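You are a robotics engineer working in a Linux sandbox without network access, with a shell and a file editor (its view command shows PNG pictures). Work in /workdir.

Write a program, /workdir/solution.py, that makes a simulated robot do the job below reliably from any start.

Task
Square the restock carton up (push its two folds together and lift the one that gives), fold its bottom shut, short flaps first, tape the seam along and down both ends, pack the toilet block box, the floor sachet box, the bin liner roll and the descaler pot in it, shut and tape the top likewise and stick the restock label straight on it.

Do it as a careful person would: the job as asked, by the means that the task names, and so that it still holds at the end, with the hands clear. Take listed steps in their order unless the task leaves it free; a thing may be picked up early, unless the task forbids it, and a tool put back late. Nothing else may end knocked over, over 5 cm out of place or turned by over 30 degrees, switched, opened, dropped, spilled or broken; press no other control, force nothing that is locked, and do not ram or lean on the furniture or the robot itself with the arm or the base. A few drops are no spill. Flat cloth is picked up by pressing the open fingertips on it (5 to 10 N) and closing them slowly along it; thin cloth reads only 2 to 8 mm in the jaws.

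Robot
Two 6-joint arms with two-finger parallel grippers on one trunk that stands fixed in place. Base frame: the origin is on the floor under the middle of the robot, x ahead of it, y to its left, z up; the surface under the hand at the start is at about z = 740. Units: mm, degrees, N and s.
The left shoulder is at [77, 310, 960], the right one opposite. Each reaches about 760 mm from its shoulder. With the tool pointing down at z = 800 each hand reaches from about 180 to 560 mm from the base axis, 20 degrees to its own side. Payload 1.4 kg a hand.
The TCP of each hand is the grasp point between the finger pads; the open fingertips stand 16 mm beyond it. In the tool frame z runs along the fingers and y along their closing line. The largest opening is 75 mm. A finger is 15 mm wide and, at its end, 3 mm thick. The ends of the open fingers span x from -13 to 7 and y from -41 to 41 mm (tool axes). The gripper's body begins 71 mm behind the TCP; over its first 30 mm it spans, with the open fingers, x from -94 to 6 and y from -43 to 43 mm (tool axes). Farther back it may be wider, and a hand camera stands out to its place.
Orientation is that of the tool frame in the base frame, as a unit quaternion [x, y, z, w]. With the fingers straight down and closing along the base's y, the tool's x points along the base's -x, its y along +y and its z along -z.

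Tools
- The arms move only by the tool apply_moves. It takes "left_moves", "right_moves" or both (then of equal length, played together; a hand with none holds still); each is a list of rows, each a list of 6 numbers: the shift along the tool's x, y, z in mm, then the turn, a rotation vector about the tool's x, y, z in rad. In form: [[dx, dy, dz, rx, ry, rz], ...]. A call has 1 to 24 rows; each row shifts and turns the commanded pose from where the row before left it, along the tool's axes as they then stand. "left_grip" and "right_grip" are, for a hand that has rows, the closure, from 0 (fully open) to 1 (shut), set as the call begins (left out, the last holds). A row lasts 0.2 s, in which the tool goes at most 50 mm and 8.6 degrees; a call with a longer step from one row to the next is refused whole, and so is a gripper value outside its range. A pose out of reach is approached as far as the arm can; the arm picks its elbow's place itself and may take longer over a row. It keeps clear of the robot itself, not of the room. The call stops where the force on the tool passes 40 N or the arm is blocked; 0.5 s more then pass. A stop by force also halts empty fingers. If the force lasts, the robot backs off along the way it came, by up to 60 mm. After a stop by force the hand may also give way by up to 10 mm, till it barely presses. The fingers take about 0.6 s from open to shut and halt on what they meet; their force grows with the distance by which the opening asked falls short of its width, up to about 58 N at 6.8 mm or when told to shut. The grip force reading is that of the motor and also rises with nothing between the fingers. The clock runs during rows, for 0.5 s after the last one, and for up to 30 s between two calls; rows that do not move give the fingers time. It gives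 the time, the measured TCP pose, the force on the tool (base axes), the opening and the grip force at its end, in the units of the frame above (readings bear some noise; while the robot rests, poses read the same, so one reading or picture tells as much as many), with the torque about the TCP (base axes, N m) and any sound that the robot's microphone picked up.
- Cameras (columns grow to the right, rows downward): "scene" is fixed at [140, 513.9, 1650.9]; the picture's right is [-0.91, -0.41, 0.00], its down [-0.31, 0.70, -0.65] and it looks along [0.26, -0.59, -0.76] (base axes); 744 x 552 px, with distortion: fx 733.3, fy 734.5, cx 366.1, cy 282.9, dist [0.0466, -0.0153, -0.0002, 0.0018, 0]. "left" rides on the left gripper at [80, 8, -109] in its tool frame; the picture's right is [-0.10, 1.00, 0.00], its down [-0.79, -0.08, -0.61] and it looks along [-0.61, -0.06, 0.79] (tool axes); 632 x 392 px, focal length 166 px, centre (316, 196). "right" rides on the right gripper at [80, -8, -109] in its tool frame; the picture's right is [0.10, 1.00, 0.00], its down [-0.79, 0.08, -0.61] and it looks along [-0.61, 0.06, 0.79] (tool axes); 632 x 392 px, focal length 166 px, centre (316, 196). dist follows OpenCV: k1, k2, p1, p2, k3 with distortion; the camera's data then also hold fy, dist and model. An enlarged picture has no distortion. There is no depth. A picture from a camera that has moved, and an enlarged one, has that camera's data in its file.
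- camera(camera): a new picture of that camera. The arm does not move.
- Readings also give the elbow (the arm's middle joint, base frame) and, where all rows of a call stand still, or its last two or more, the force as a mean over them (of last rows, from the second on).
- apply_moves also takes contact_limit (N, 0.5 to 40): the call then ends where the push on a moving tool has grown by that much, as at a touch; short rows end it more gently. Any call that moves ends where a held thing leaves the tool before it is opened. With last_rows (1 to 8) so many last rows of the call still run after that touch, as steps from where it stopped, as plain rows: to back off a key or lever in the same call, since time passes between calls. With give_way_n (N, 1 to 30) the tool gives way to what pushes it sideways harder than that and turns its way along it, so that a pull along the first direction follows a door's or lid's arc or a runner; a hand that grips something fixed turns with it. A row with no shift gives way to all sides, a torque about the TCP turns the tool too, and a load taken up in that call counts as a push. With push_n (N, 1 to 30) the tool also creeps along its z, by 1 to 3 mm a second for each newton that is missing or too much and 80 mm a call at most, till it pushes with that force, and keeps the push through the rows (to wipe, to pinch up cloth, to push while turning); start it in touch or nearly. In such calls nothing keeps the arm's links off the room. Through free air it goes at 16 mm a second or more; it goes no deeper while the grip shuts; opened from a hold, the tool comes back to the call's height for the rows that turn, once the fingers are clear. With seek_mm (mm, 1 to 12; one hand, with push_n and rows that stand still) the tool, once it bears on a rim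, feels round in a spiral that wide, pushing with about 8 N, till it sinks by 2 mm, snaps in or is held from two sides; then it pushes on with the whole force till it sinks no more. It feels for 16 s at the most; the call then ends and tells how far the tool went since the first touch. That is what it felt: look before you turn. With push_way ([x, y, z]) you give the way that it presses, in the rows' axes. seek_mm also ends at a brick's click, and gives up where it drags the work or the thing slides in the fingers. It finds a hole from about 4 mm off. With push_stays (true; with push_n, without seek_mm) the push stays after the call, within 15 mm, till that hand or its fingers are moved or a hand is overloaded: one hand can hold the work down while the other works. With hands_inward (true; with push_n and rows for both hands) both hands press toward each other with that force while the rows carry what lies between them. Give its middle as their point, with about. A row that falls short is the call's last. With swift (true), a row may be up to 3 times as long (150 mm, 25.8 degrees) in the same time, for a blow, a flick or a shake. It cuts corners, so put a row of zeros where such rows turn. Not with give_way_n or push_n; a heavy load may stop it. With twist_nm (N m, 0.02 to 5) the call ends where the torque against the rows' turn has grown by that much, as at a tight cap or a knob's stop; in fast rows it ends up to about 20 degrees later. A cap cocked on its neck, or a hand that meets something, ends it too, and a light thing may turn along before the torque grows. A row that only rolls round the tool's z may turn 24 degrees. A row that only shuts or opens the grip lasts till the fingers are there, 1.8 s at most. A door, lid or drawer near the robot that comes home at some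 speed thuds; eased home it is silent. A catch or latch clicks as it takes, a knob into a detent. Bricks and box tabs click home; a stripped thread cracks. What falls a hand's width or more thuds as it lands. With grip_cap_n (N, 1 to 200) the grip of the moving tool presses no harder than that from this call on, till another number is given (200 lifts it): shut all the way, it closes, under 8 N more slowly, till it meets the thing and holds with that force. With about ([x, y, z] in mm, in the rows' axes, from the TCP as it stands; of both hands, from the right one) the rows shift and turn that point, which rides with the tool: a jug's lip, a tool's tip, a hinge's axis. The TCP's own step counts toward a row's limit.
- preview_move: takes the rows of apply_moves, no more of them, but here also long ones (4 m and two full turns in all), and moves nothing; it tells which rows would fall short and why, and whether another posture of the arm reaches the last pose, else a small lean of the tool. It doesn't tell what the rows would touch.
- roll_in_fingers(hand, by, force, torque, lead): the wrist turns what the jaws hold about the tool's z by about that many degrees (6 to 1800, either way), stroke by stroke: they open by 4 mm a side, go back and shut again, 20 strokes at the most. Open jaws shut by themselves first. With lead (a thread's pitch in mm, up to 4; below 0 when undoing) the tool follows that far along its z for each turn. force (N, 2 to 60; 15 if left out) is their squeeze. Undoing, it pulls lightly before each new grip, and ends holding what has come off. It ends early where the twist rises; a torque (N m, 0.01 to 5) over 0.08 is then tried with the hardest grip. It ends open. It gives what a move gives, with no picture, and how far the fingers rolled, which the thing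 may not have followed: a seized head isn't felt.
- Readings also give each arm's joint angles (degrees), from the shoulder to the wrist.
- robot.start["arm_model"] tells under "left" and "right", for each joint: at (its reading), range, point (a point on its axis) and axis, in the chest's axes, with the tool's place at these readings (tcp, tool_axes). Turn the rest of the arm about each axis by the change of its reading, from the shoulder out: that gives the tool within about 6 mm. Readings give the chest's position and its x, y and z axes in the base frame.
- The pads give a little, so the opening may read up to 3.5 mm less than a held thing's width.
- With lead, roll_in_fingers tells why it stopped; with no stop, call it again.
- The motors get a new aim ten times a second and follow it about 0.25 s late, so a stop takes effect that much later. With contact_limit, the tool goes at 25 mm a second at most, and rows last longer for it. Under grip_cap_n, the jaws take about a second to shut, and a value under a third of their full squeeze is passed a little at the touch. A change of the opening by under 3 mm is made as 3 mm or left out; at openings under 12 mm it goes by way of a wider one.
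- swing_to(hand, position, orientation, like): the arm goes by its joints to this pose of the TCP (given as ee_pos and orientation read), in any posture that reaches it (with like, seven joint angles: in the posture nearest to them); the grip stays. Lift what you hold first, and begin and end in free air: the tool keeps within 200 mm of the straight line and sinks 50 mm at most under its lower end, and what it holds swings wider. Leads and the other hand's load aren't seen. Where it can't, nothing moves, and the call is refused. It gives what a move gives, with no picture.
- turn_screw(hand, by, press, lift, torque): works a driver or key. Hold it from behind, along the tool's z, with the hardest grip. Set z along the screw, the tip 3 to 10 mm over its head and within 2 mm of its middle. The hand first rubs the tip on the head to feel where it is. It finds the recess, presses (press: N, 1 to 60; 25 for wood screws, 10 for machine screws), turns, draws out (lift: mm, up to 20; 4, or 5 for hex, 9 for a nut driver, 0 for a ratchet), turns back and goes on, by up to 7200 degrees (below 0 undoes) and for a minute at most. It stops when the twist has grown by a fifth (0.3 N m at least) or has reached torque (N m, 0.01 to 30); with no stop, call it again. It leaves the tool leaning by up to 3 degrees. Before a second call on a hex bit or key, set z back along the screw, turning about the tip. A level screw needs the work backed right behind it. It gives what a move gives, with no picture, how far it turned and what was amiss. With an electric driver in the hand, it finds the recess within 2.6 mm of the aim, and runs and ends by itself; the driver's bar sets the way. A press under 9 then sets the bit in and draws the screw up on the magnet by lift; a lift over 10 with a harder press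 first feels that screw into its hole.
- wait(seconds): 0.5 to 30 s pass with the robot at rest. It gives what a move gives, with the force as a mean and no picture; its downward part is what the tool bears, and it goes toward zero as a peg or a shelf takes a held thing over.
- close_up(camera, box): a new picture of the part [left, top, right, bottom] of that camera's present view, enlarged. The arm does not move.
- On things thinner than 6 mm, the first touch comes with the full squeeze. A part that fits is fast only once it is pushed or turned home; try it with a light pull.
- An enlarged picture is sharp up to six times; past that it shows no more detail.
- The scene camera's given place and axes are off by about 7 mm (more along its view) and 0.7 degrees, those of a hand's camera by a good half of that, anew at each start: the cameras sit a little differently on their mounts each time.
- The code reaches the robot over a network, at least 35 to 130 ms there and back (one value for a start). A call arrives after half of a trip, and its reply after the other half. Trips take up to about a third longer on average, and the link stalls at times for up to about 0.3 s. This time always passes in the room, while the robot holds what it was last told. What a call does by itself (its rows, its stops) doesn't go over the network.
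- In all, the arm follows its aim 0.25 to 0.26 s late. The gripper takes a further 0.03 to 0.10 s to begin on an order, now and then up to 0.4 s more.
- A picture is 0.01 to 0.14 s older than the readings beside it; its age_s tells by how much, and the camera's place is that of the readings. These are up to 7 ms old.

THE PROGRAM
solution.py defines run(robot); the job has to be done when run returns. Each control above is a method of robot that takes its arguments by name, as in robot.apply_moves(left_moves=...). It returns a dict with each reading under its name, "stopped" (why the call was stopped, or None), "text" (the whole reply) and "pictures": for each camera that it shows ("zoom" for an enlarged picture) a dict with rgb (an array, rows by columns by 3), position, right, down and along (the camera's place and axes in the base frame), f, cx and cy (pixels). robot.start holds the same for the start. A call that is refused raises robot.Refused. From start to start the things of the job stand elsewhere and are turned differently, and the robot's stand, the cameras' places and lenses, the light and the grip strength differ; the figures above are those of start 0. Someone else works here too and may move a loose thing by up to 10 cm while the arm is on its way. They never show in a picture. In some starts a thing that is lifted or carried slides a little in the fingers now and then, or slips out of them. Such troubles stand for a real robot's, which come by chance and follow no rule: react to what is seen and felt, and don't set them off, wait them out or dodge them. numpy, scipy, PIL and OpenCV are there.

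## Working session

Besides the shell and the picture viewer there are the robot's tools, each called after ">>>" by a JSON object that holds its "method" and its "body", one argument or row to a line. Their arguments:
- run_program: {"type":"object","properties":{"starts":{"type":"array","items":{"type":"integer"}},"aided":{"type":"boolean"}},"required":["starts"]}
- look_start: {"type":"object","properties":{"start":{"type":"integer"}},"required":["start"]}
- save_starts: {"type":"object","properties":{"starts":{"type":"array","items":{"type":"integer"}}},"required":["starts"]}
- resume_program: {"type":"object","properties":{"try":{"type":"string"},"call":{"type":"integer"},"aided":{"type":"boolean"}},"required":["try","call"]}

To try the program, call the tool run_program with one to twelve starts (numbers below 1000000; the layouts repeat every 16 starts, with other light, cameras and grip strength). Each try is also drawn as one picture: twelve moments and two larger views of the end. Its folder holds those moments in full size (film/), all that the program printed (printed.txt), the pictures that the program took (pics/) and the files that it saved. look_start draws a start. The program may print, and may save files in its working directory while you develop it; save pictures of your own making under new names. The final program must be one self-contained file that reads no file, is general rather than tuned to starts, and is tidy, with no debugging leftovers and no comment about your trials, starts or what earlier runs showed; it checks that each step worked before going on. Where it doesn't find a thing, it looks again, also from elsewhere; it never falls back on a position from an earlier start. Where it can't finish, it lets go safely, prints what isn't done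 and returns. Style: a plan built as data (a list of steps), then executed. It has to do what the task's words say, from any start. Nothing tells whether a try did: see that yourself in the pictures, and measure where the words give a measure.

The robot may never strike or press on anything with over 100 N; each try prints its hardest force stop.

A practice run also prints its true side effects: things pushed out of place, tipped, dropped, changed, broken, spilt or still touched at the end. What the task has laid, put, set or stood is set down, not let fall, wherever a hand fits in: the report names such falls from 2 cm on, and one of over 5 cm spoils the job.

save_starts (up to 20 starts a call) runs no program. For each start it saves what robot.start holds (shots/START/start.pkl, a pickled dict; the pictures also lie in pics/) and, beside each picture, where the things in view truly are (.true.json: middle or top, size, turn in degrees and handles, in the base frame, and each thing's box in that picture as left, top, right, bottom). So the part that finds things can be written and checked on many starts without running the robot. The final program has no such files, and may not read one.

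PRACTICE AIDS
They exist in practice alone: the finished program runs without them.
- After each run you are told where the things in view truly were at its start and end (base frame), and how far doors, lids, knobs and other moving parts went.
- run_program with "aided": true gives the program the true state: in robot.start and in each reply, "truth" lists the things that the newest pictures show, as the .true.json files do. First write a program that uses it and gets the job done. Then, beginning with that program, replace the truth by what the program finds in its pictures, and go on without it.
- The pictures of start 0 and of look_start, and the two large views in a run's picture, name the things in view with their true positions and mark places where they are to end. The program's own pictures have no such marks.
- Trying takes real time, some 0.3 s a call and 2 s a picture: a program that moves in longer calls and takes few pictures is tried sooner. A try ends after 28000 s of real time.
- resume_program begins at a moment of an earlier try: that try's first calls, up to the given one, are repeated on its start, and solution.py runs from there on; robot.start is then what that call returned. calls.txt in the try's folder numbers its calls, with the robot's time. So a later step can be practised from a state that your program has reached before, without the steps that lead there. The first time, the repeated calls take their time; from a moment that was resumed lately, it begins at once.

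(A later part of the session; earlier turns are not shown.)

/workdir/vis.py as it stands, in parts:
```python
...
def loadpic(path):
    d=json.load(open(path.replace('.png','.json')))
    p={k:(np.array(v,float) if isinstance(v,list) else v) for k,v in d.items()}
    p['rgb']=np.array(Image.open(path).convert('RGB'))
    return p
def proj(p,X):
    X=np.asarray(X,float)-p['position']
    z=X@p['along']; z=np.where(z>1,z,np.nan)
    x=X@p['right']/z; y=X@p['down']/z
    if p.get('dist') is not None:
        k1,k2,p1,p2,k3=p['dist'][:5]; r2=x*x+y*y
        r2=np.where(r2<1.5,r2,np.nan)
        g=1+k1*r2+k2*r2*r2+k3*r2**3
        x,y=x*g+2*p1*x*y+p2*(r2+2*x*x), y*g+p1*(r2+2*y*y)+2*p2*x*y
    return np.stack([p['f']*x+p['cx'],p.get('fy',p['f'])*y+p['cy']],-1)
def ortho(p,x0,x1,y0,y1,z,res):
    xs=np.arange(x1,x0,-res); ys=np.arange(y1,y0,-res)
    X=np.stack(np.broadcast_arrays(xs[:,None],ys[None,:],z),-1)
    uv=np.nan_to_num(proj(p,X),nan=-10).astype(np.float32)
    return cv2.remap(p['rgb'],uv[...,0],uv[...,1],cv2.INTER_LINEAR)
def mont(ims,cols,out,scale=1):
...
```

View /workdir/v/a.png

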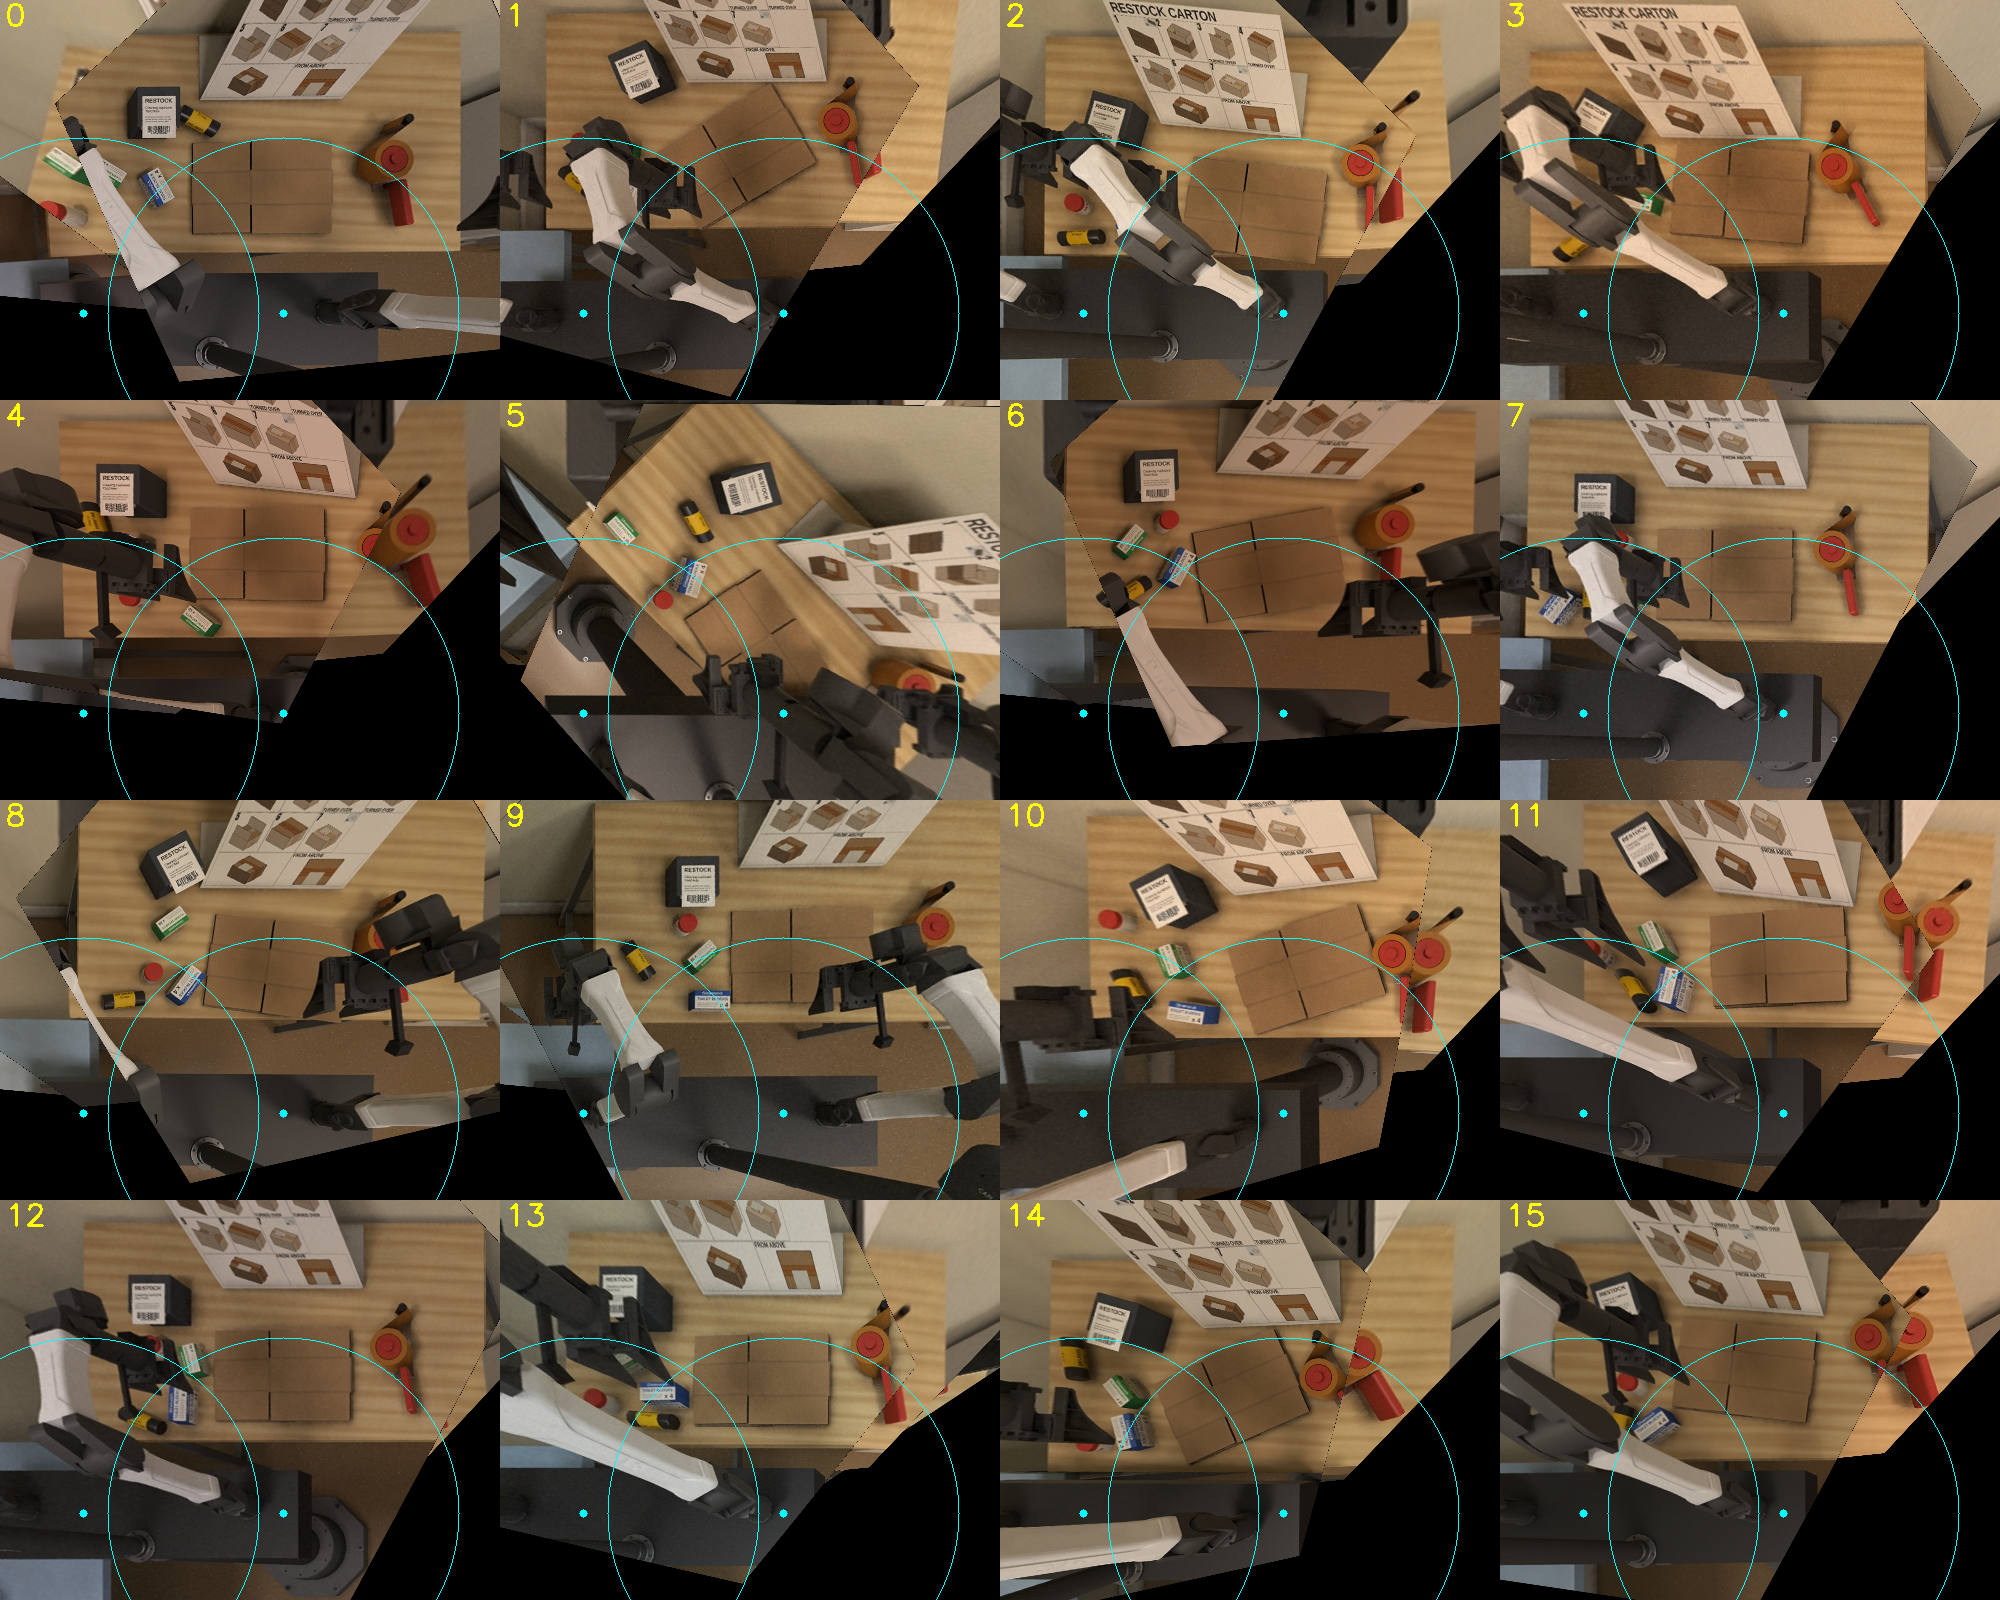

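```bash
cd /workdir; cat > kin.py <<'E'
import numpy as np
from scipy.spatial.transform import Rotation as Rot
UP=np.array([0,0,1.])
SIDE={'left':1,'right':-1}
LO=np.array([-148,-88,2,-88,2,-118.]); HI=np.array([173,118,175,88,178,118.])
L1,L2,A2,L3,L4,OX=264.,252.3,13.76,73.8,166.4,44.2
def unit(v):
    v=np.asarray(v,float); return v/np.linalg.norm(v)
def rot(axis,deg): return Rot.from_rotvec(unit(axis)*np.radians(deg)).as_matrix()
def pose(p,R):
    T=np.eye(4); T[:3,:3]=R; T[:3,3]=p; return T
def frame(z,x):
    z=unit(z); x=np.asarray(x,float); x=unit(x-z*(x@z)); return np.column_stack([x,np.cross(z,x),z])
def hdg(a): a=np.radians(a); return np.array([np.cos(a),np.sin(a),0.])
def chain(h,q):
    s=SIDE[h]; u=hdg(-s*q[0]); r=np.radians
    d=lambda a:np.sin(r(a))*u+np.cos(r(a))*UP
    S=np.array([60,300.*s,960])+20*u; E=S+L1*d(q[1]); P=E+L2*d(q[1]+q[2]-A2)
    ph=q[1]+q[2]+q[3]; W=P+L3*d(ph); n=d(ph-90)
    z=rot(n,s*(q[4]-90))@d(ph); x=rot(z,-s*q[5])@-n
    return S,E,P,W,pose(W+L4*z+OX*x,np.column_stack([x,np.cross(z,x),z]))
def fk(h,q): return chain(h,q)[-1]
def ik(h,T):
    """vectorised: T (...,4,4) -> q (...,6), margin"""
    s=SIDE[h]; x=T[...,:3,0]; z=T[...,:3,2]
    W=T[...,:3,3]-L4*z-OX*x-np.array([60,300.*s,960])
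    psi=np.arctan2(W[...,1],W[...,0]); c,sn=np.cos(psi),np.sin(psi)
    zu=z[...,0]*c+z[...,1]*sn; zv=-z[...,0]*sn+z[...,1]*c
    ph=np.arctan2(zu,z[...,2]); ph=np.where(ph<-1.2,ph+2*np.pi,ph)
    q5=90+s*np.degrees(np.arcsin(np.clip(zv,-1,1)))
    r=np.hypot(W[...,0],W[...,1])-20-L3*np.sin(ph); hz=W[...,2]-L3*np.cos(ph)
    D=np.hypot(r,hz)
    e=np.arccos(np.clip((D*D-L1*L1-L2*L2)/(2*L1*L2),-1,1))
    q2=np.degrees(np.arctan2(r,hz)-np.arctan2(L2*np.sin(e),L1+L2*np.cos(e))); q3=np.degrees(e)+A2
    q4=np.degrees(ph)-q2-q3
    m=np.stack([np.cos(ph)*c,np.cos(ph)*sn,-np.sin(ph)],-1)
    q6=-s*np.degrees(np.arctan2((np.cross(m,x)*z).sum(-1),(m*x).sum(-1)))
    q=np.stack([-s*np.degrees(psi),q2,q3,q4,q5,q6],-1)
    marg=np.minimum(np.minimum(q-LO,HI-q).min(-1),(L1+L2-D)/2)
    return q,marg
def jac(h,q):
    T=fk(h,q); J=np.zeros((6,6))
    for i in range(6):
        d=np.array(q,float); d[i]+=.01; U=fk(h,d)
        J[:3,i]=(U[:3,3]-T[:3,3])/1000; J[3:,i]=Rot.from_matrix(U[:3,:3]@T[:3,:3].T).as_rotvec()
    return J/np.radians(.01)
def interp(A,B,t):
    w=Rot.from_matrix(A[:3,:3].T@B[:3,:3]).as_rotvec()
    return pose(A[:3,3]+t*(B[:3,3]-A[:3,3]),A[:3,:3]@Rot.from_rotvec(w*t).as_matrix())
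def gap(A,B):
    return np.linalg.norm(A[:3,3]-B[:3,3]),np.degrees(Rot.from_matrix(A[:3,:3].T@B[:3,:3]).magnitude())
def row(A,B):
    D=np.linalg.inv(A)@B
    return [float(v) for v in (*D[:3,3],*Rot.from_matrix(D[:3,:3]).as_rotvec())]
def down(head=0,tilt=0,roll=0):
    """fingers down, leaning by tilt toward heading head; roll about the fingers"""
    return rot(UP,head)@rot([0,1,0],-tilt)@np.diag([-1.,1,-1])@rot(UP,roll)
E
cat > dev.py <<'E'
import numpy as np, pickle, time
from kin import *
np.set_printoptions(precision=1,suppress=True,linewidth=200)
class Rig:
    def __init__(s,robot,cmd=None):
        s.r=robot; s.meas={}; s.q={}; s.F={}; s.M={}; s.w={}; s.truth={}; s.log=[]; s.n=0; s.t=0
        s.take(robot.start)
        if len(s.meas)<2: s.take(robot.wait(seconds=.5))
        s.cmd={h:s.meas[h].copy() for h in SIDE}
        if cmd: s.cmd.update(cmd)
    def take(s,r):
        s.last=r; s.t=r.get('time_s',s.t)
        for h in SIDE:
            if h+'_ee_pos' in r:
                s.meas[h]=pose(r[h+'_ee_pos'],Rot.from_quat(r[h+'_orientation']).as_matrix())
                s.q[h]=np.delete(np.array(r[h+'_joint angles']),2)
                s.F[h]=np.array(r.get(h+'_mean force',r[h+'_contact_force'])); s.M[h]=np.array(r[h+'_ft_torque']); s.w[h]=r[h+'_gripper_width']
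        for t in r.get('truth',[]): s.truth[t['name']]=t
        return r
    def rep(s,tag='',hs=SIDE):
        for h in hs:
            m,c=s.meas[h],s.cmd[h]
            print(f'{tag} t={s.t} {h[0]} p',m[:3,3],'m-c',m[:3,3]-c[:3,3],'dq',s.q[h]-ik(h,c)[0],'F',s.F[h],'w',s.w[h])
    def path(s,paths,step=40,turn=7,grip={},quiet=False,**kw):
        """paths: hand -> list of poses (same length); linear between"""
        hs=list(paths); cur={h:s.cmd[h] for h in hs}; pts={h:[] for h in hs}
        for k in range(len(paths[hs[0]])):
            n=1
            for h in hs:
                d,a=gap(cur[h],paths[h][k]); n=max(n,int(np.ceil(d/step)),int(np.ceil(a/turn)))
            for h in hs:
                pts[h]+=[interp(cur[h],paths[h][k],(i+1)/n) for i in range(n)]; cur[h]=paths[h][k]
        for h in hs:
            q,m=ik(h,np.array(pts[h]))
            if m.min()<0: print('UNREACH',h,m.argmin(),len(m),m.min(),q[m.argmin()])
        N=len(pts[hs[0]])
        for i in range(0,N,24):
            a=dict(kw)
            for h in hs:
                seq=[s.cmd[h]]+pts[h][i:i+24]
                a[h+'_moves']=[row(A,B) for A,B in zip(seq,seq[1:])]
                if h in grip: a[h+'_grip']=grip[h]
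                s.cmd[h]=seq[-1]
            r=s.take(s.r.apply_moves(**a))
            extra=[l for l in r['text'].split('\n') if not l.startswith(('time_s','chest','left_','right_','left joints','right joints'))]
            if extra and not quiet: print('  >>',s.t,extra)
            s.log.append(dict(t=s.t,cmd={h:s.cmd[h].copy() for h in SIDE},meas=dict(s.meas),q=dict(s.q),F=dict(s.F),M=dict(s.M),hs=hs))
            if r['stopped']:
                print('  STOP',r['stopped'])
                for h in hs: s.cmd[h]=s.meas[h].copy()
                return False
        return True
    def go(s,h,T,grip=None,**kw):
        return s.path({h:T if isinstance(T,list) else [T]},grip={} if grip is None else {h:grip},**kw)
    def shift(s,h,d,**kw):
        T=s.cmd[h].copy(); T[:3,3]+=d; return s.go(h,T,**kw)
    def grip(s,h,g,**kw): return s.go(h,[s.cmd[h]]*1,grip=g,**kw)
    def swing(s,h,T):
        q=ik(h,T)[0]
        r=s.take(s.r.swing_to(hand=h,position=T[:3,3].tolist(),orientation=Rot.from_matrix(T[:3,:3]).as_quat().tolist(),like=np.insert(q,2,0).tolist()))
        s.cmd[h]=T.copy()
        if r['stopped']: print('  STOP',r['stopped'])
    def cam(s,c): return s.take(s.r.camera(camera=c))['pictures'][c]
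    def zoom(s,c,box): return s.take(s.r.close_up(camera=c,box=[int(b) for b in box]))['pictures']['zoom']
    def zoom_at(s,c,X,size):
        """close-up about world point X spanning size mm"""
        from vis import proj
        if c=='scene':
            if not hasattr(s,'scene'): s.scene=s.r.start.get('pictures',{}).get('scene') or s.cam('scene')
            p=s.scene; Wd,Hd=744,552
        else:
            p=s.handcam(c); Wd,Hd=632,392
        u,v=proj(p,np.array(X,float)); z=(np.array(X)-p['position'])@p['along']
        w=min(p['f']*size/z,Wd); hh=w*Hd/Wd
        u=np.clip(u,w/2,Wd-w/2); v=np.clip(v,hh/2,Hd-hh/2)
        return s.zoom(c,[u-w/2,v-hh/2,u+w/2,v+hh/2])
    def handcam(s,h):
        k=SIDE[h]; T=s.meas[h]; R=T[:3,:3]
        return dict(position=T[:3,3]+R@[80,8*k,-109],right=R@[-.098*k,.995,0],down=R@[-.79,-.078*k,-.608],along=R@[-.605,-.06*k,.794],f=166,cx=316,cy=196)
    def carton(s,tag=''):
        print(tag,'carton:',{n.replace('restock carton','').strip().replace(' flap','').replace(' wall','W').replace('bottom','B').replace('top','T'):(t['now'] if 'now' in t else (t.get('centre'),t.get('yaw'),t.get('tilt'))) for n,t in s.truth.items() if n.startswith('restock carton') and 'inside' not in n})
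    def save(s,name='state.pkl'): pickle.dump(dict(cmd=s.cmd,log=s.log,truth=s.truth),open(name,'wb'))
E
python3 -c "
from kin import *
import pickle
np.set_printoptions(precision=2,suppress=True)
for s in range(0,16,3):
  st=pickle.load(open(f'shots/{s}/start.pkl','rb'))
  for h in SIDE:
    q=np.delete(st[h+'_joint angles'],2); T=pose(st[h+'_ee_pos'],Rot.from_quat(st[h+'_orientation']).as_matrix())
    print(np.array(gap(fk(h,q),T)), ik(h,T)[0]-q)
"
cat > solution.py <<'E'
import sys; sys.path.insert(0,'/workdir')
from dev import *
def run(robot):
    g=Rig(robot)
    G=np.array([449,-571,769.])
    for i,T in enumerate([pose([500,-590,860],down(-10,15)),pose([600,-560,860],down(0,25)),pose([520,-500,840],down(-20,15,40)),pose([470,-680,840],down(-40,15,-70))]):
        g.go('right',T); g.rep('v',['right'])
        g.cam('right'); g.zoom_at('right',G+[60,10,0],260); print(g.truth['red tape gun'])
        if i==0: g.zoom_at('right',G-[80,10,0],260); g.zoom_at('scene',T[:3,3]+[0,0,60],350)
    T=pose([400,-300,900],down(0,10))
    g.go('right',T); g.rep('a',['right'])
    for k in range(3):
        for d in ([0,0,60],[0,0,-60],[60,0,0],[-60,0,0],[0,60,0],[0,-60,0]):
            g.shift('right',d); g.rep(str(d),['right'])
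    g.zoom_at('scene',T[:3,3]+[0,0,60],350)
    g.go('right',pose([400,-300,900],down(0,10,90)),grip=1);g.zoom_at('scene',T[:3,3]+[0,0,60],350); g.cam('right')
    g.go('right',pose([400,-300,900],down(0,10,-90)),grip=0);g.zoom_at('scene',T[:3,3]+[0,0,60],350)
    g.save()
E
```

```text
[0.53 0.1 ] [ 0.09  0.14 -0.09  0.03  0.05  0.12]
[0.14 0.09] [-0.07 -0.02  0.01 -0.01 -0.08 -0.03]
[0.4  0.16] [ 0.04 -0.01 -0.03 -0.05 -0.01 -0.09]
[0.33 0.11] [ 0.01 -0.02 -0.01  0.05  0.11 -0.02]
[0.87 0.14] [ 0.19  0.    0.06 -0.14  0.07  0.11]
[0.59 0.06] [ 0.05 -0.02  0.15 -0.1   0.04  0.03]
[0.58 0.18] [-0.   -0.02  0.   -0.12 -0.12  0.02]
[0.28 0.12] [-0.05  0.04  0.02 -0.02 -0.04  0.05]
[0.38 0.07] [ 0.04 -0.   -0.07  0.01  0.03  0.07]
[0.17 0.17] [-0.02  0.09 -0.08  0.12  0.03  0.08]
[0.23 0.03] [ 0.04  0.04 -0.02 -0.01  0.03  0.06]
[0.72 0.09] [-0.09  0.13 -0.12  0.06  0.01 -0.14]
```

>>> {"method": "run_program", "body": {
  "starts": [0],
  "aided": true
}}

```text
start 0: the program ran to its end; ended at 39 s after 40 calls; force stops 0; side effects: none; picture: runs/004_start0/film.png
truly, at the start (base frame, mm): restock carton middle [420.0, -135.0, 742.0], turned -90.0 degrees; toilet block box middle [415.0, 100.0, 760.0], turned 28.0 degrees; restock carton inside top [375.0, -135.0, 828.0], turned -90.0 degrees; floor sachet box middle [458.0, 237.0, 758.0], turned 58.0 degrees; bin liner roll middle [613.0, -26.0, 758.0], turned -118.0 degrees; descaler pot middle [323.0, 236.0, 760.0], turned -176.0 degrees; restock label middle [595.0, 115.0, 815.0], turned -90.0 degrees; restock carton back bottom flap middle [326.0, -305.0, 752.0], turned to 0.0 degrees (shut 90.0, open 0.0); red tape gun middle [449.0, -571.0, 769.0], turned 10.0 degrees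; restock carton back wall middle [420.0, -305.0, 752.0], turned to 178.0 degrees (shut 90.0, open 0.0); restock carton back top flap middle [514.0, -305.0, 752.0], turned to 0.0 degrees (shut 90.0, open 0.0); restock carton front bottom flap middle [326.0, -135.0, 742.0], turned to 0.0 degrees (shut 90.0, open 0.0)
truly, at the end (base frame, mm): restock carton middle [420.0, -135.0, 742.0], turned -90.0 degrees; toilet block box middle [415.0, 100.0, 760.0], turned 28.0 degrees; restock carton inside top [375.0, -135.0, 828.0], turned -90.0 degrees; floor sachet box middle [458.0, 237.0, 758.0], turned 58.0 degrees; bin liner roll middle [613.0, -26.0, 758.0], turned -118.0 degrees; descaler pot middle [323.0, 236.0, 760.0], turned -176.0 degrees; restock label middle [595.0, 115.0, 815.0], turned -90.0 degrees; restock carton back wall middle [420.0, -305.0, 752.0], turned to 178.0 degrees (shut 90.0, open 0.0); restock carton back bottom flap middle [326.0, -305.0, 752.0], turned to 0.0 degrees (shut 90.0, open 0.0); restock carton back top flap middle [514.0, -305.0, 752.0], turned to 0.0 degrees (shut 90.0, open 0.0); restock carton front bottom flap middle [326.0, -135.0, 742.0], turned to 0.0 degrees (shut 90.0, open 0.0); restock carton left wall middle [420.0, -100.0, 749.0], turned to 2.0 degrees (shut 90.0, open 0.0); restock carton front top flap middle [514.0, -135.0, 742.0], turned to 0.0 degrees (shut 90.0, open 0.0); restock carton left bottom flap middle [330.0, -100.0, 749.0], turned to 0.0 degrees (shut 90.0, open 0.0); restock carton left top flap middle [510.0, -100.0, 749.0], turned to 0.0 degrees (shut 90.0, open 0.0); red tape gun middle [449.0, -571.0, 769.0], turned 10.0 degrees
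truly, parts that move: restock carton back bottom flap turns from 90 (shut) to 0 (open) degrees: 0 at the start, 0 to 0 on the way, 0 at the end; restock carton back wall turns from 90 (shut) to 0 (open) degrees: 178 at the start, 178 to 178 on the way, 178 at the end; restock carton back top flap turns from 90 (shut) to 0 (open) degrees: 0 at the start, 0 to 0 on the way, 0 at the end; restock carton front bottom flap turns from 90 (shut) to 0 (open) degrees: 0 at the start, 0 to 0 on the way, 0 at the end; restock carton right top flap turns from 90 (shut) to 0 (open) degrees: -0 at the start, -0 to -0 on the way, -0 at the end; restock carton right wall turns from 90 (shut) to 0 (open) degrees: 2 at the start, 2 to 2 on the way, 2 at the end; restock carton front top flap turns from 90 (shut) to 0 (open) degrees: 0 at the start, 0 to 0 on the way, 0 at the end; restock carton left top flap turns from 90 (shut) to 0 (open) degrees: 0 at the start, 0 to 0 on the way, 0 at the end
 dq [ 0.1 -2.5  2.4 -2.4  0.8 -0.3] F [-8.8  0.4 -2. ] w 75.0
  >> 15.6 ['stops so far: 1']
[-60, 0, 0] t=15.6 r p [ 406.1 -302.   902.2] m-c [ 6.1 -2.   2.2] dq [ 0.1 -0.8  0.5 -1.9  0.7 -0.4] F [ 6.5 -0.6  0.9] w 75.0
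  >> 16.6 ['stops so far: 1']
[0, 60, 0] t=16.6 r p [ 401.5 -242.4  902.3] m-c [ 1.5 -2.4  2.3] dq [ 0.2 -1.9  2.  -2.3  1.1 -0.7] F [-3.7 -0.4 -1.1] w 75.0
  >> 17.5 ['stops so far: 1']
[0, -60, 0] t=17.5 r p [ 405.3 -302.2  901.4] m-c [ 5.3 -2.2  1.4] dq [ 0.4 -0.7  0.6 -1.9  1.8  0.3] F [4.6 0.6 1.1] w 75.0
  >> 18.4 ['stops so far: 1']
[0, 0, 60] t=18.4 r p [ 400.6 -302.7  956.3] m-c [ 0.6 -2.7 -3.7] dq [ 0.4 -1.3  2.4 -2.7  1.8  0.2] F [-0.3 -0.1 -3.2] w 75.0
  >> 19.4 ['stops so far: 1']
[0, 0, -60] t=19.4 r p [ 405.4 -302.8  909. ] m-c [ 5.4 -2.8  9. ] dq [ 0.4 -2.1  0.6 -1.7  1.8  0.2] F [-0.4  1.8  2.9] w 75.0
  >> 20.4 ['stops so far: 1']
[60, 0, 0] t=20.4 r p [ 461.4 -302.2  906.9] m-c [ 1.4 -2.2  6.9] dq [ 0.4 -2.5  2.2 -2.4  1.8  0.1] F [-7.9  0.8 -1.3] w 75.0
  >> 21.3 ['stops so far: 1']
[-60, 0, 0] t=21.3 r p [ 406.3 -302.9  902.9] m-c [ 6.3 -2.9  2.9] dq [ 0.4 -0.8  0.4 -1.9  1.8  0.1] F [5.  0.2 1.9] w 75.0
  >> 22.2 ['stops so far: 1']
[0, 60, 0] t=22.2 r p [ 401.7 -242.4  903.1] m-c [ 1.7 -2.4  3.1] dq [ 0.2 -1.9  1.8 -2.2  1.1 -0.7] F [-3.5 -1.4 -1.4] w 75.0
  >> 23.2 ['stops so far: 1']
[0, -60, 0] t=23.2 r p [ 405.4 -303.   901.9] m-c [ 5.4 -3.   1.9] dq [ 0.3 -0.8  0.5 -1.8  1.8  0.1] F [4.4 1.2 0.6] w 75.0
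  >> 24.1 ['stops so far: 1']
[0, 0, 60] t=24.1 r p [ 400.4 -303.   957.4] m-c [ 0.4 -3.  -2.6] dq [ 0.4 -1.3  2.3 -2.5  1.8  0.1] F [-1.3 -0.5 -2.9] w 75.0
  >> 25.1 ['stops so far: 1']
[0, 0, -60] t=25.1 r p [ 406.2 -303.2  908.9] m-c [ 6.2 -3.2  8.9] dq [ 0.3 -2.   0.4 -1.6  1.8  0.1] F [ 2.9 -0.7  3.2] w 75.0
  >> 26.0 ['stops so far: 1']
[60, 0, 0] t=26.0 r p [ 461.4 -303.4  906.6] m-c [ 1.4 -3.4  6.6] dq [ 0.3 -2.4  2.2 -2.4  1.8  0.1] F [-8.1 -0.1 -2. ] w 75.0
  >> 27.0 ['stops so far: 1']
[-60, 0, 0] t=27.0 r p [ 407.  -303.4  902.8] m-c [ 7.  -3.4  2.8] dq [ 0.3 -0.7  0.2 -1.8  1.8  0. ] F [4.9 0.6 1.6] w 75.0
  >> 27.9 ['stops so far: 1']
[0, 60, 0] t=27.9 r p [ 400.9 -242.6  901.6] m-c [ 0.9 -2.6  1.6] dq [ 0.2 -1.9  2.1 -2.3  1.1 -0.7] F [-3.6 -0.7 -0.5] w 75.0
  >> 28.9 ['stops so far: 1']
[0, -60, 0] t=28.9 r p [ 404.2 -302.2  900.2] m-c [ 4.2 -2.2  0.2] dq [ 0.5 -0.8  0.9 -2.   1.8  0.3] F [4.1 0.7 0.9] w 75.0
  >> 32.1 ['stops so far: 1']
  >> 37.6 ['stops so far: 1']
  >> 38.5 ['stops so far: 1']
```

```bash
cd /workdir; cat runs/004_start0/printed.txt | cut -c1-220; ls runs/004_start0/pics | grep png | tr '\n' ' '
```

```text
v t=2.2 r p [ 495.8 -590.9  860. ] m-c [-4.2 -0.9  0. ] dq [-0.2  0.3 -0.8  1.4  0.4 -0.4] F [-7.9  4.5 -1.3] w 75.0
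{'name': 'red tape gun', 'centre': [449.0, -571.0, 769.0], 'size': [307.0, 125.0, 58.0], 'yaw': 10.0, 'tilt': 0, 'foot_top_z': [740.0, 798.0], 'handles': [[360.0, -604.0, 769.0]]}
UNREACH right 2 3 -12.691934916943978 [-27.   75.3  13.8  68.4  78.9 -24.8]
  >> 3.7 ["right hand out of reach, approached as far as the arm can: row 1 (row 1: the arm can't take that pose from this posture; short by 8.0 mm and 1.0 degrees)", 'stops so far: 1', 'stopped in row 2 (right hand): th
  STOP stopped in row 2 (right hand): the arm was blocked; the commanded pose is now the measured one
v t=3.7 r p [ 515.6 -578.9  850.8] m-c [0. 0. 0.] dq [-0.1 -1.1  2.1 -1.1 -0.1 -0.1] F [ 2.7 -0.7 -1.9] w 75.0
{'name': 'red tape gun', 'centre': [449.0, -571.0, 769.0], 'size': [307.0, 125.0, 58.0], 'yaw': 10.0, 'tilt': 0, 'foot_top_z': [740.0, 798.0], 'handles': [[360.0, -604.0, 769.0]]}
  >> 5.9 ['stops so far: 1']
v t=5.9 r p [ 527.2 -505.7  853.2] m-c [ 7.2 -5.7 13.2] dq [-0.2 -1.9  1.  -2.4 -0.3 -0.8] F [-7.3  3.9 -1.7] w 75.0
{'name': 'red tape gun', 'centre': [449.0, -571.0, 769.0], 'size': [307.0, 125.0, 58.0], 'yaw': 10.0, 'tilt': 0, 'foot_top_z': [740.0, 798.0], 'handles': [[360.0, -604.0, 769.0]]}
  >> 9.2 ['stops so far: 1']
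v t=9.2 r p [ 477.9 -680.   856.9] m-c [ 7.9  0.  16.9] dq [ 0.3 -2.5  1.3 -1.7 -0.6  0.2] F [-10.1   7.6  -1.3] w 75.0
{'name': 'red tape gun', 'centre': [449.0, -571.0, 769.0], 'size': [307.0, 125.0, 58.0], 'yaw': 10.0, 'tilt': 0, 'foot_top_z': [740.0, 798.0], 'handles': [[360.0, -604.0, 769.0]]}
  >> 11.8 ['stops so far: 1']
a t=11.8 r p [ 407.7 -302.9  901.1] m-c [ 7.7 -2.9  1.1] dq [ 0.  -1.   1.  -2.9  0.7 -0.8] F [ 5.5 -0.5  0.1] w 75.0
  >> 12.7 ['stops so far: 1']
[0, 0, 60] t=12.7 r p [ 399.8 -300.9  955.7] m-c [-0.2 -0.9 -4.3] dq [ 0.2 -1.4  2.8 -2.8  0.8 -0.3] F [-2.7 -0.4 -3. ] w 75.0
  >> 13.7 ['stops so far: 1']
[0, 0, -60] t=13.7 r p [ 405.9 -301.9  908.7] m-c [ 5.9 -1.9  8.7] dq [ 0.1 -2.   0.7 -1.8  0.7 -0.4] F [-0.2 -0.2  2.6] w 75.0
  >> 14.7 ['stops so far: 1']
[60, 0, 0] t=14.7 r p [ 460.9 -302.   906.4] m-c [ 0.9 -2.   6.4] dq [ 0.1 -2.5  2.4 -2.4  0.8 -0.3] F [-8.8  0.4 -2. ] w 75.0
  >> 15.6 ['stops so far: 1']
[-60, 0, 0] t=15.6 r p [ 406.1 -302.   902.2] m-c [ 6.1 -2.   2.2] dq [ 0.1 -0.8  0.5 -1.9  0.7 -0.4] F [ 6.5 -0.6  0.9] w 75.0
  >> 16.6 ['stops so far: 1']
[0, 60, 0] t=16.6 r p [ 401.5 -242.4  902.3] m-c [ 1.5 -2.4  2.3] dq [ 0.2 -1.9  2.  -2.3  1.1 -0.7] F [-3.7 -0.4 -1.1] w 75.0
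  >> 17.5 ['stops so far: 1']
[0, -60, 0] t=17.5 r p [ 405.3 -302.2  901.4] m-c [ 5.3 -2.2  1.4] dq [ 0.4 -0.7  0.6 -1.9  1.8  0.3] F [4.6 0.6 1.1] w 75.0
  >> 18.4 ['stops so far: 1']
[0, 0, 60] t=18.4 r p [ 400.6 -302.7  956.3] m-c [ 0.6 -2.7 -3.7] dq [ 0.4 -1.3  2.4 -2.7  1.8  0.2] F [-0.3 -0.1 -3.2] w 75.0
  >> 19.4 ['stops so far: 1']
[0, 0, -60] t=19.4 r p [ 405.4 -302.8  909. ] m-c [ 5.4 -2.8  9. ] dq [ 0.4 -2.1  0.6 -1.7  1.8  0.2] F [-0.4  1.8  2.9] w 75.0
  >> 20.4 ['stops so far: 1']
[60, 0, 0] t=20.4 r p [ 461.4 -302.2  906.9] m-c [ 1.4 -2.2  6.9] dq [ 0.4 -2.5  2.2 -2.4  1.8  0.1] F [-7.9  0.8 -1.3] w 75.0
  >> 21.3 ['stops so far: 1']
[-60, 0, 0] t=21.3 r p [ 406.3 -302.9  902.9] m-c [ 6.3 -2.9  2.9] dq [ 0.4 -0.8  0.4 -1.9  1.8  0.1] F [5.  0.2 1.9] w 75.0
  >> 22.2 ['stops so far: 1']
[0, 60, 0] t=22.2 r p [ 401.7 -242.4  903.1] m-c [ 1.7 -2.4  3.1] dq [ 0.2 -1.9  1.8 -2.2  1.1 -0.7] F [-3.5 -1.4 -1.4] w 75.0
  >> 23.2 ['stops so far: 1']
[0, -60, 0] t=23.2 r p [ 405.4 -303.   901.9] m-c [ 5.4 -3.   1.9] dq [ 0.3 -0.8  0.5 -1.8  1.8  0.1] F [4.4 1.2 0.6] w 75.0
  >> 24.1 ['stops so far: 1']
[0, 0, 60] t=24.1 r p [ 400.4 -303.   957.4] m-c [ 0.4 -3.  -2.6] dq [ 0.4 -1.3  2.3 -2.5  1.8  0.1] F [-1.3 -0.5 -2.9] w 75.0
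  >> 25.1 ['stops so far: 1']
[0, 0, -60] t=25.1 r p [ 406.2 -303.2  908.9] m-c [ 6.2 -3.2  8.9] dq [ 0.3 -2.   0.4 -1.6  1.8  0.1] F [ 2.9 -0.7  3.2] w 75.0
  >> 26.0 ['stops so far: 1']
[60, 0, 0] t=26.0 r p [ 461.4 -303.4  906.6] m-c [ 1.4 -3.4  6.6] dq [ 0.3 -2.4  2.2 -2.4  1.8  0.1] F [-8.1 -0.1 -2. ] w 75.0
  >> 27.0 ['stops so far: 1']
[-60, 0, 0] t=27.0 r p [ 407.  -303.4  902.8] m-c [ 7.  -3.4  2.8] dq [ 0.3 -0.7  0.2 -1.8  1.8  0. ] F [4.9 0.6 1.6] w 75.0
  >> 27.9 ['stops so far: 1']
[0, 60, 0] t=27.9 r p [ 400.9 -242.6  901.6] m-c [ 0.9 -2.6  1.6] dq [ 0.2 -1.9  2.1 -2.3  1.1 -0.7] F [-3.6 -0.7 -0.5] w 75.0
  >> 28.9 ['stops so far: 1']
[0, -60, 0] t=28.9 r p [ 404.2 -302.2  900.2] m-c [ 4.2 -2.2  0.2] dq [ 0.5 -0.8  0.9 -2.   1.8  0.3] F [4.1 0.7 0.9] w 75.0
  >> 32.1 ['stops so far: 1']
  >> 37.6 ['stops so far: 1']
  >> 38.5 ['stops so far: 1']
000_left.png 000_right.png 000_scene.png 002_right.png 003_zoom.png 004_zoom.png 005_zoom.png 007_right.png 008_zoom.png 011_right.png 012_zoom.png 014_right.png 015_zoom.png 039_zoom.png 041_zoom.png 042_right.png 046_zoom.png 
```

```bash
cd /workdir; python3 -c "
from vis import *
d='runs/004_start0/pics/'
mont([d+f'{i:03d}_zoom.png' for i in (3,4,8,12,15)]+[d+'002_right.png'],2,'v/a.png')
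mont([d+f'{i:03d}_zoom.png' for i in (5,39,41,46)],2,'v/b.png')
"
```

```text
(no output)
```

View /workdir/v/a.png

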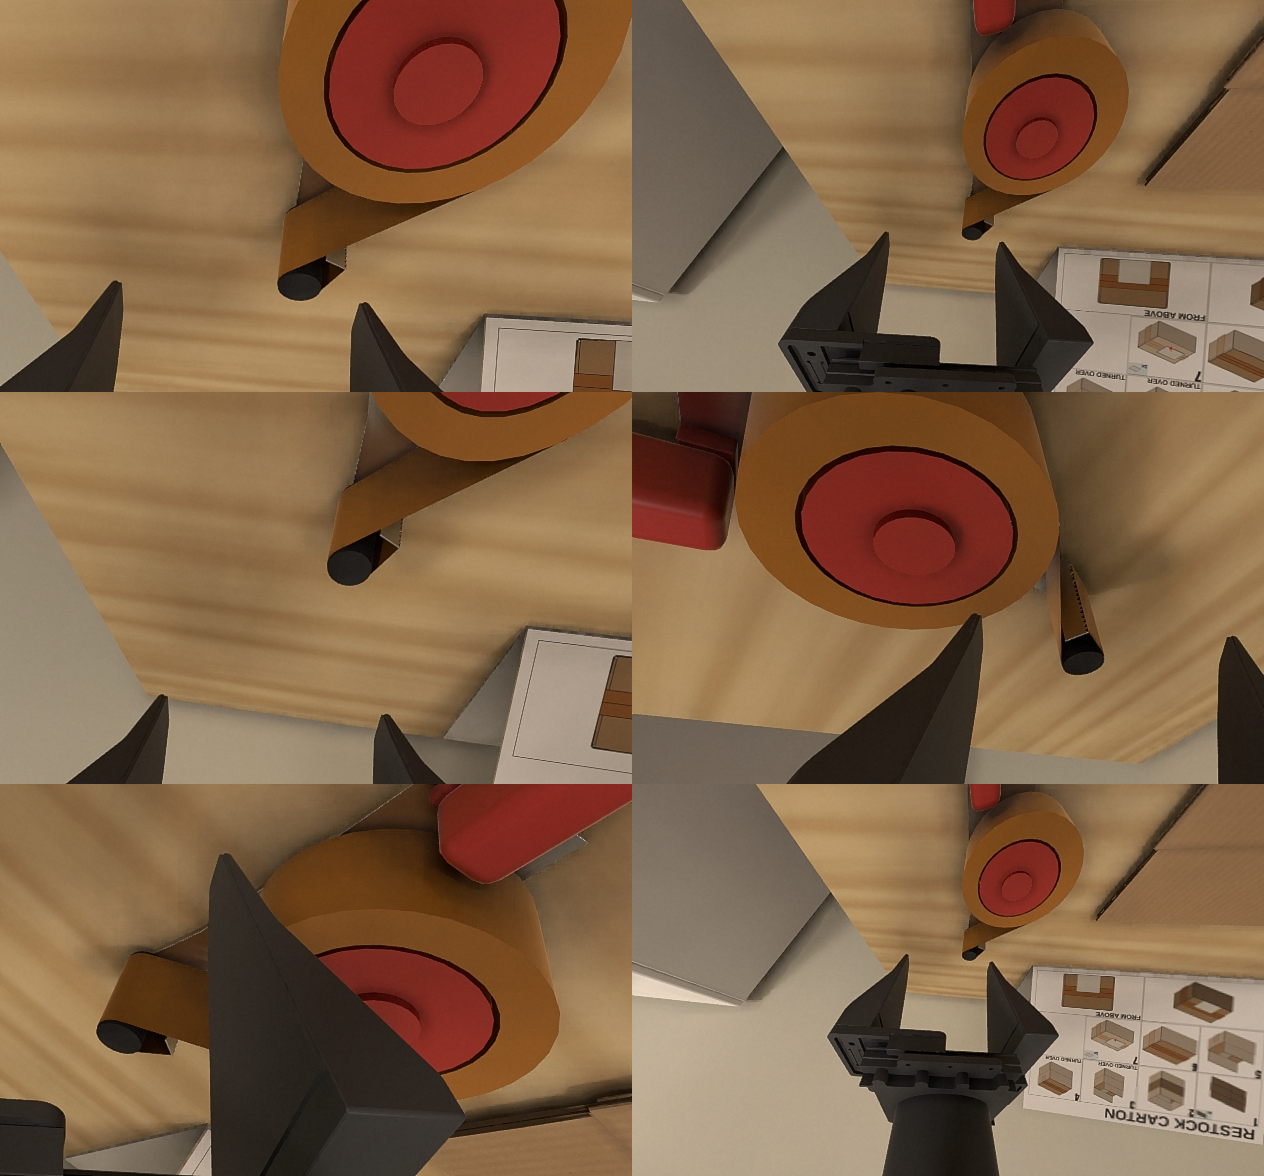

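View /workdir/v/b.png

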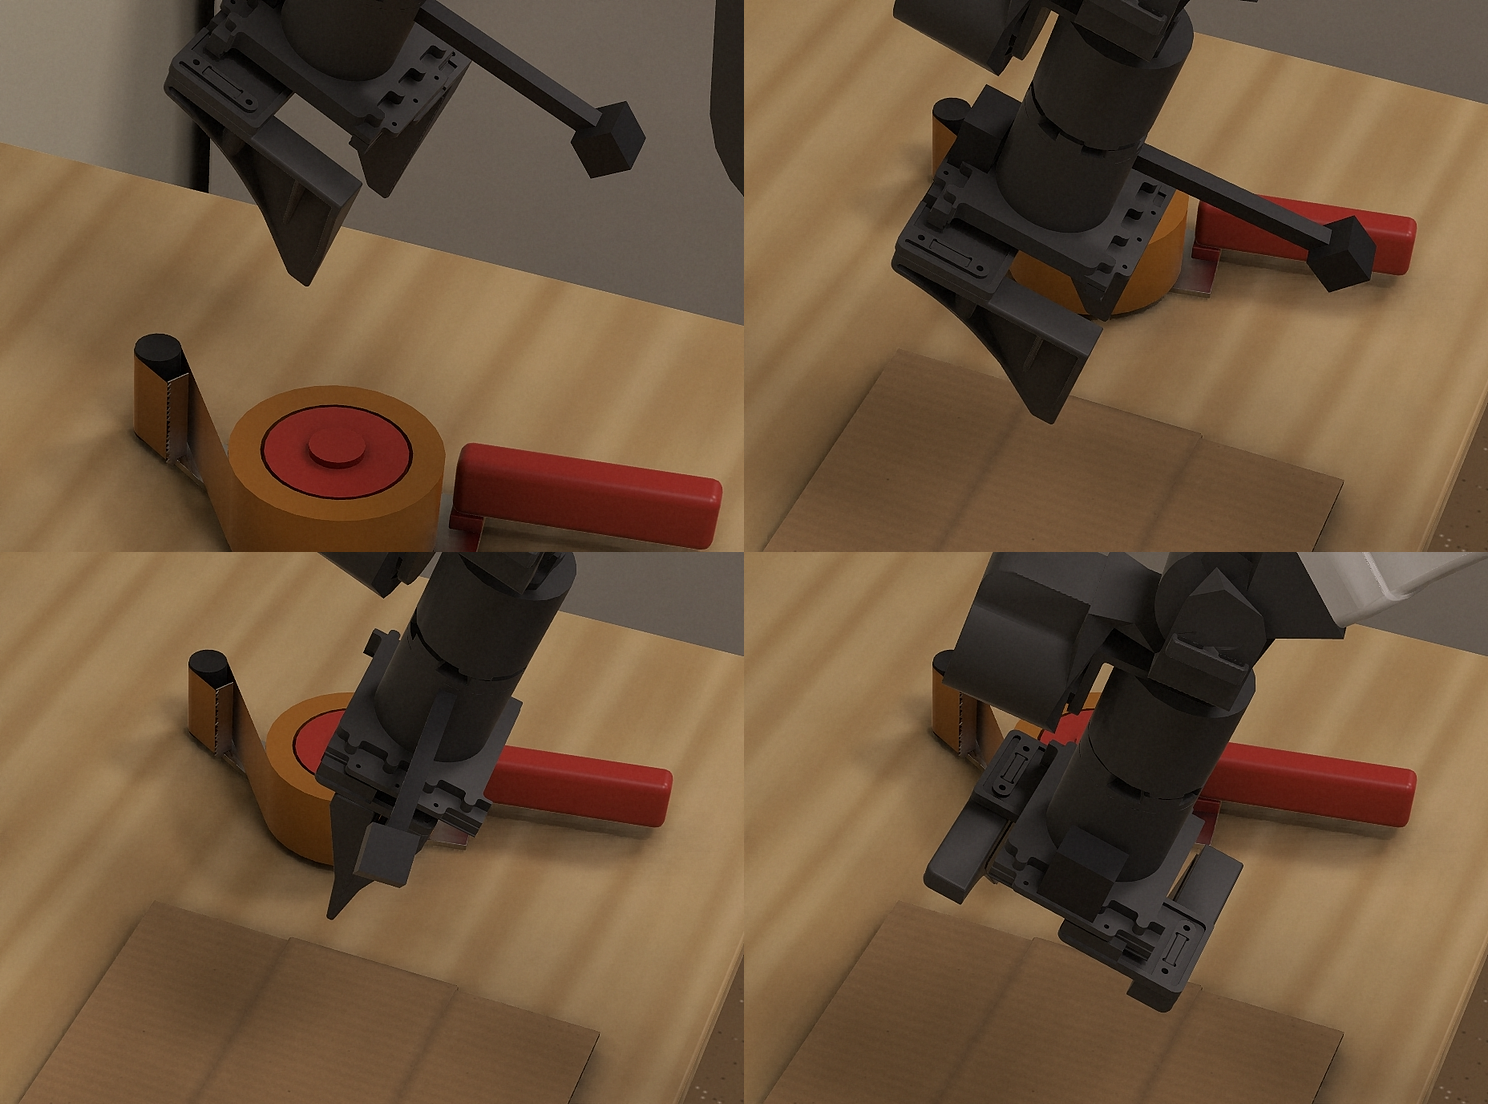

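```bash
cd /workdir; python3 -c "
from vis import *
ims=[]
for f,z in (('runs/002_start0/pics/006_zoom.png',795),('runs/004_start0/pics/002_right.png',795)):
    p=loadpic(f); res=.4
    im=np.ascontiguousarray(ortho(p,280,640,-690,-470,z,res))
    for x in range(300,640,50): cv2.line(im,(0,int((640-x)/res)),(600,int((640-x)/res)),(0,255,255),1); cv2.putText(im,str(x),(0,int((640-x)/res)),0,.4,(255,255,255))
    for y in range(-650,-470,50): cv2.line(im,(int((-470-y)/res),0),(int((-470-y)/res),900),(0,255,255),1); cv2.putText(im,str(y),(int((-470-y)/res),12),0,.4,(255,255,255))
    ims.append(im)
p=loadpic('runs/004_start0/pics/008_zoom.png'); ims.append(cv2.resize(p['rgb'][60:240,290:440],None,fx=4,fy=4,interpolation=cv2.INTER_CUBIC))
mont(ims,3,'v/a.png')
"
```

```text
(no output)
```

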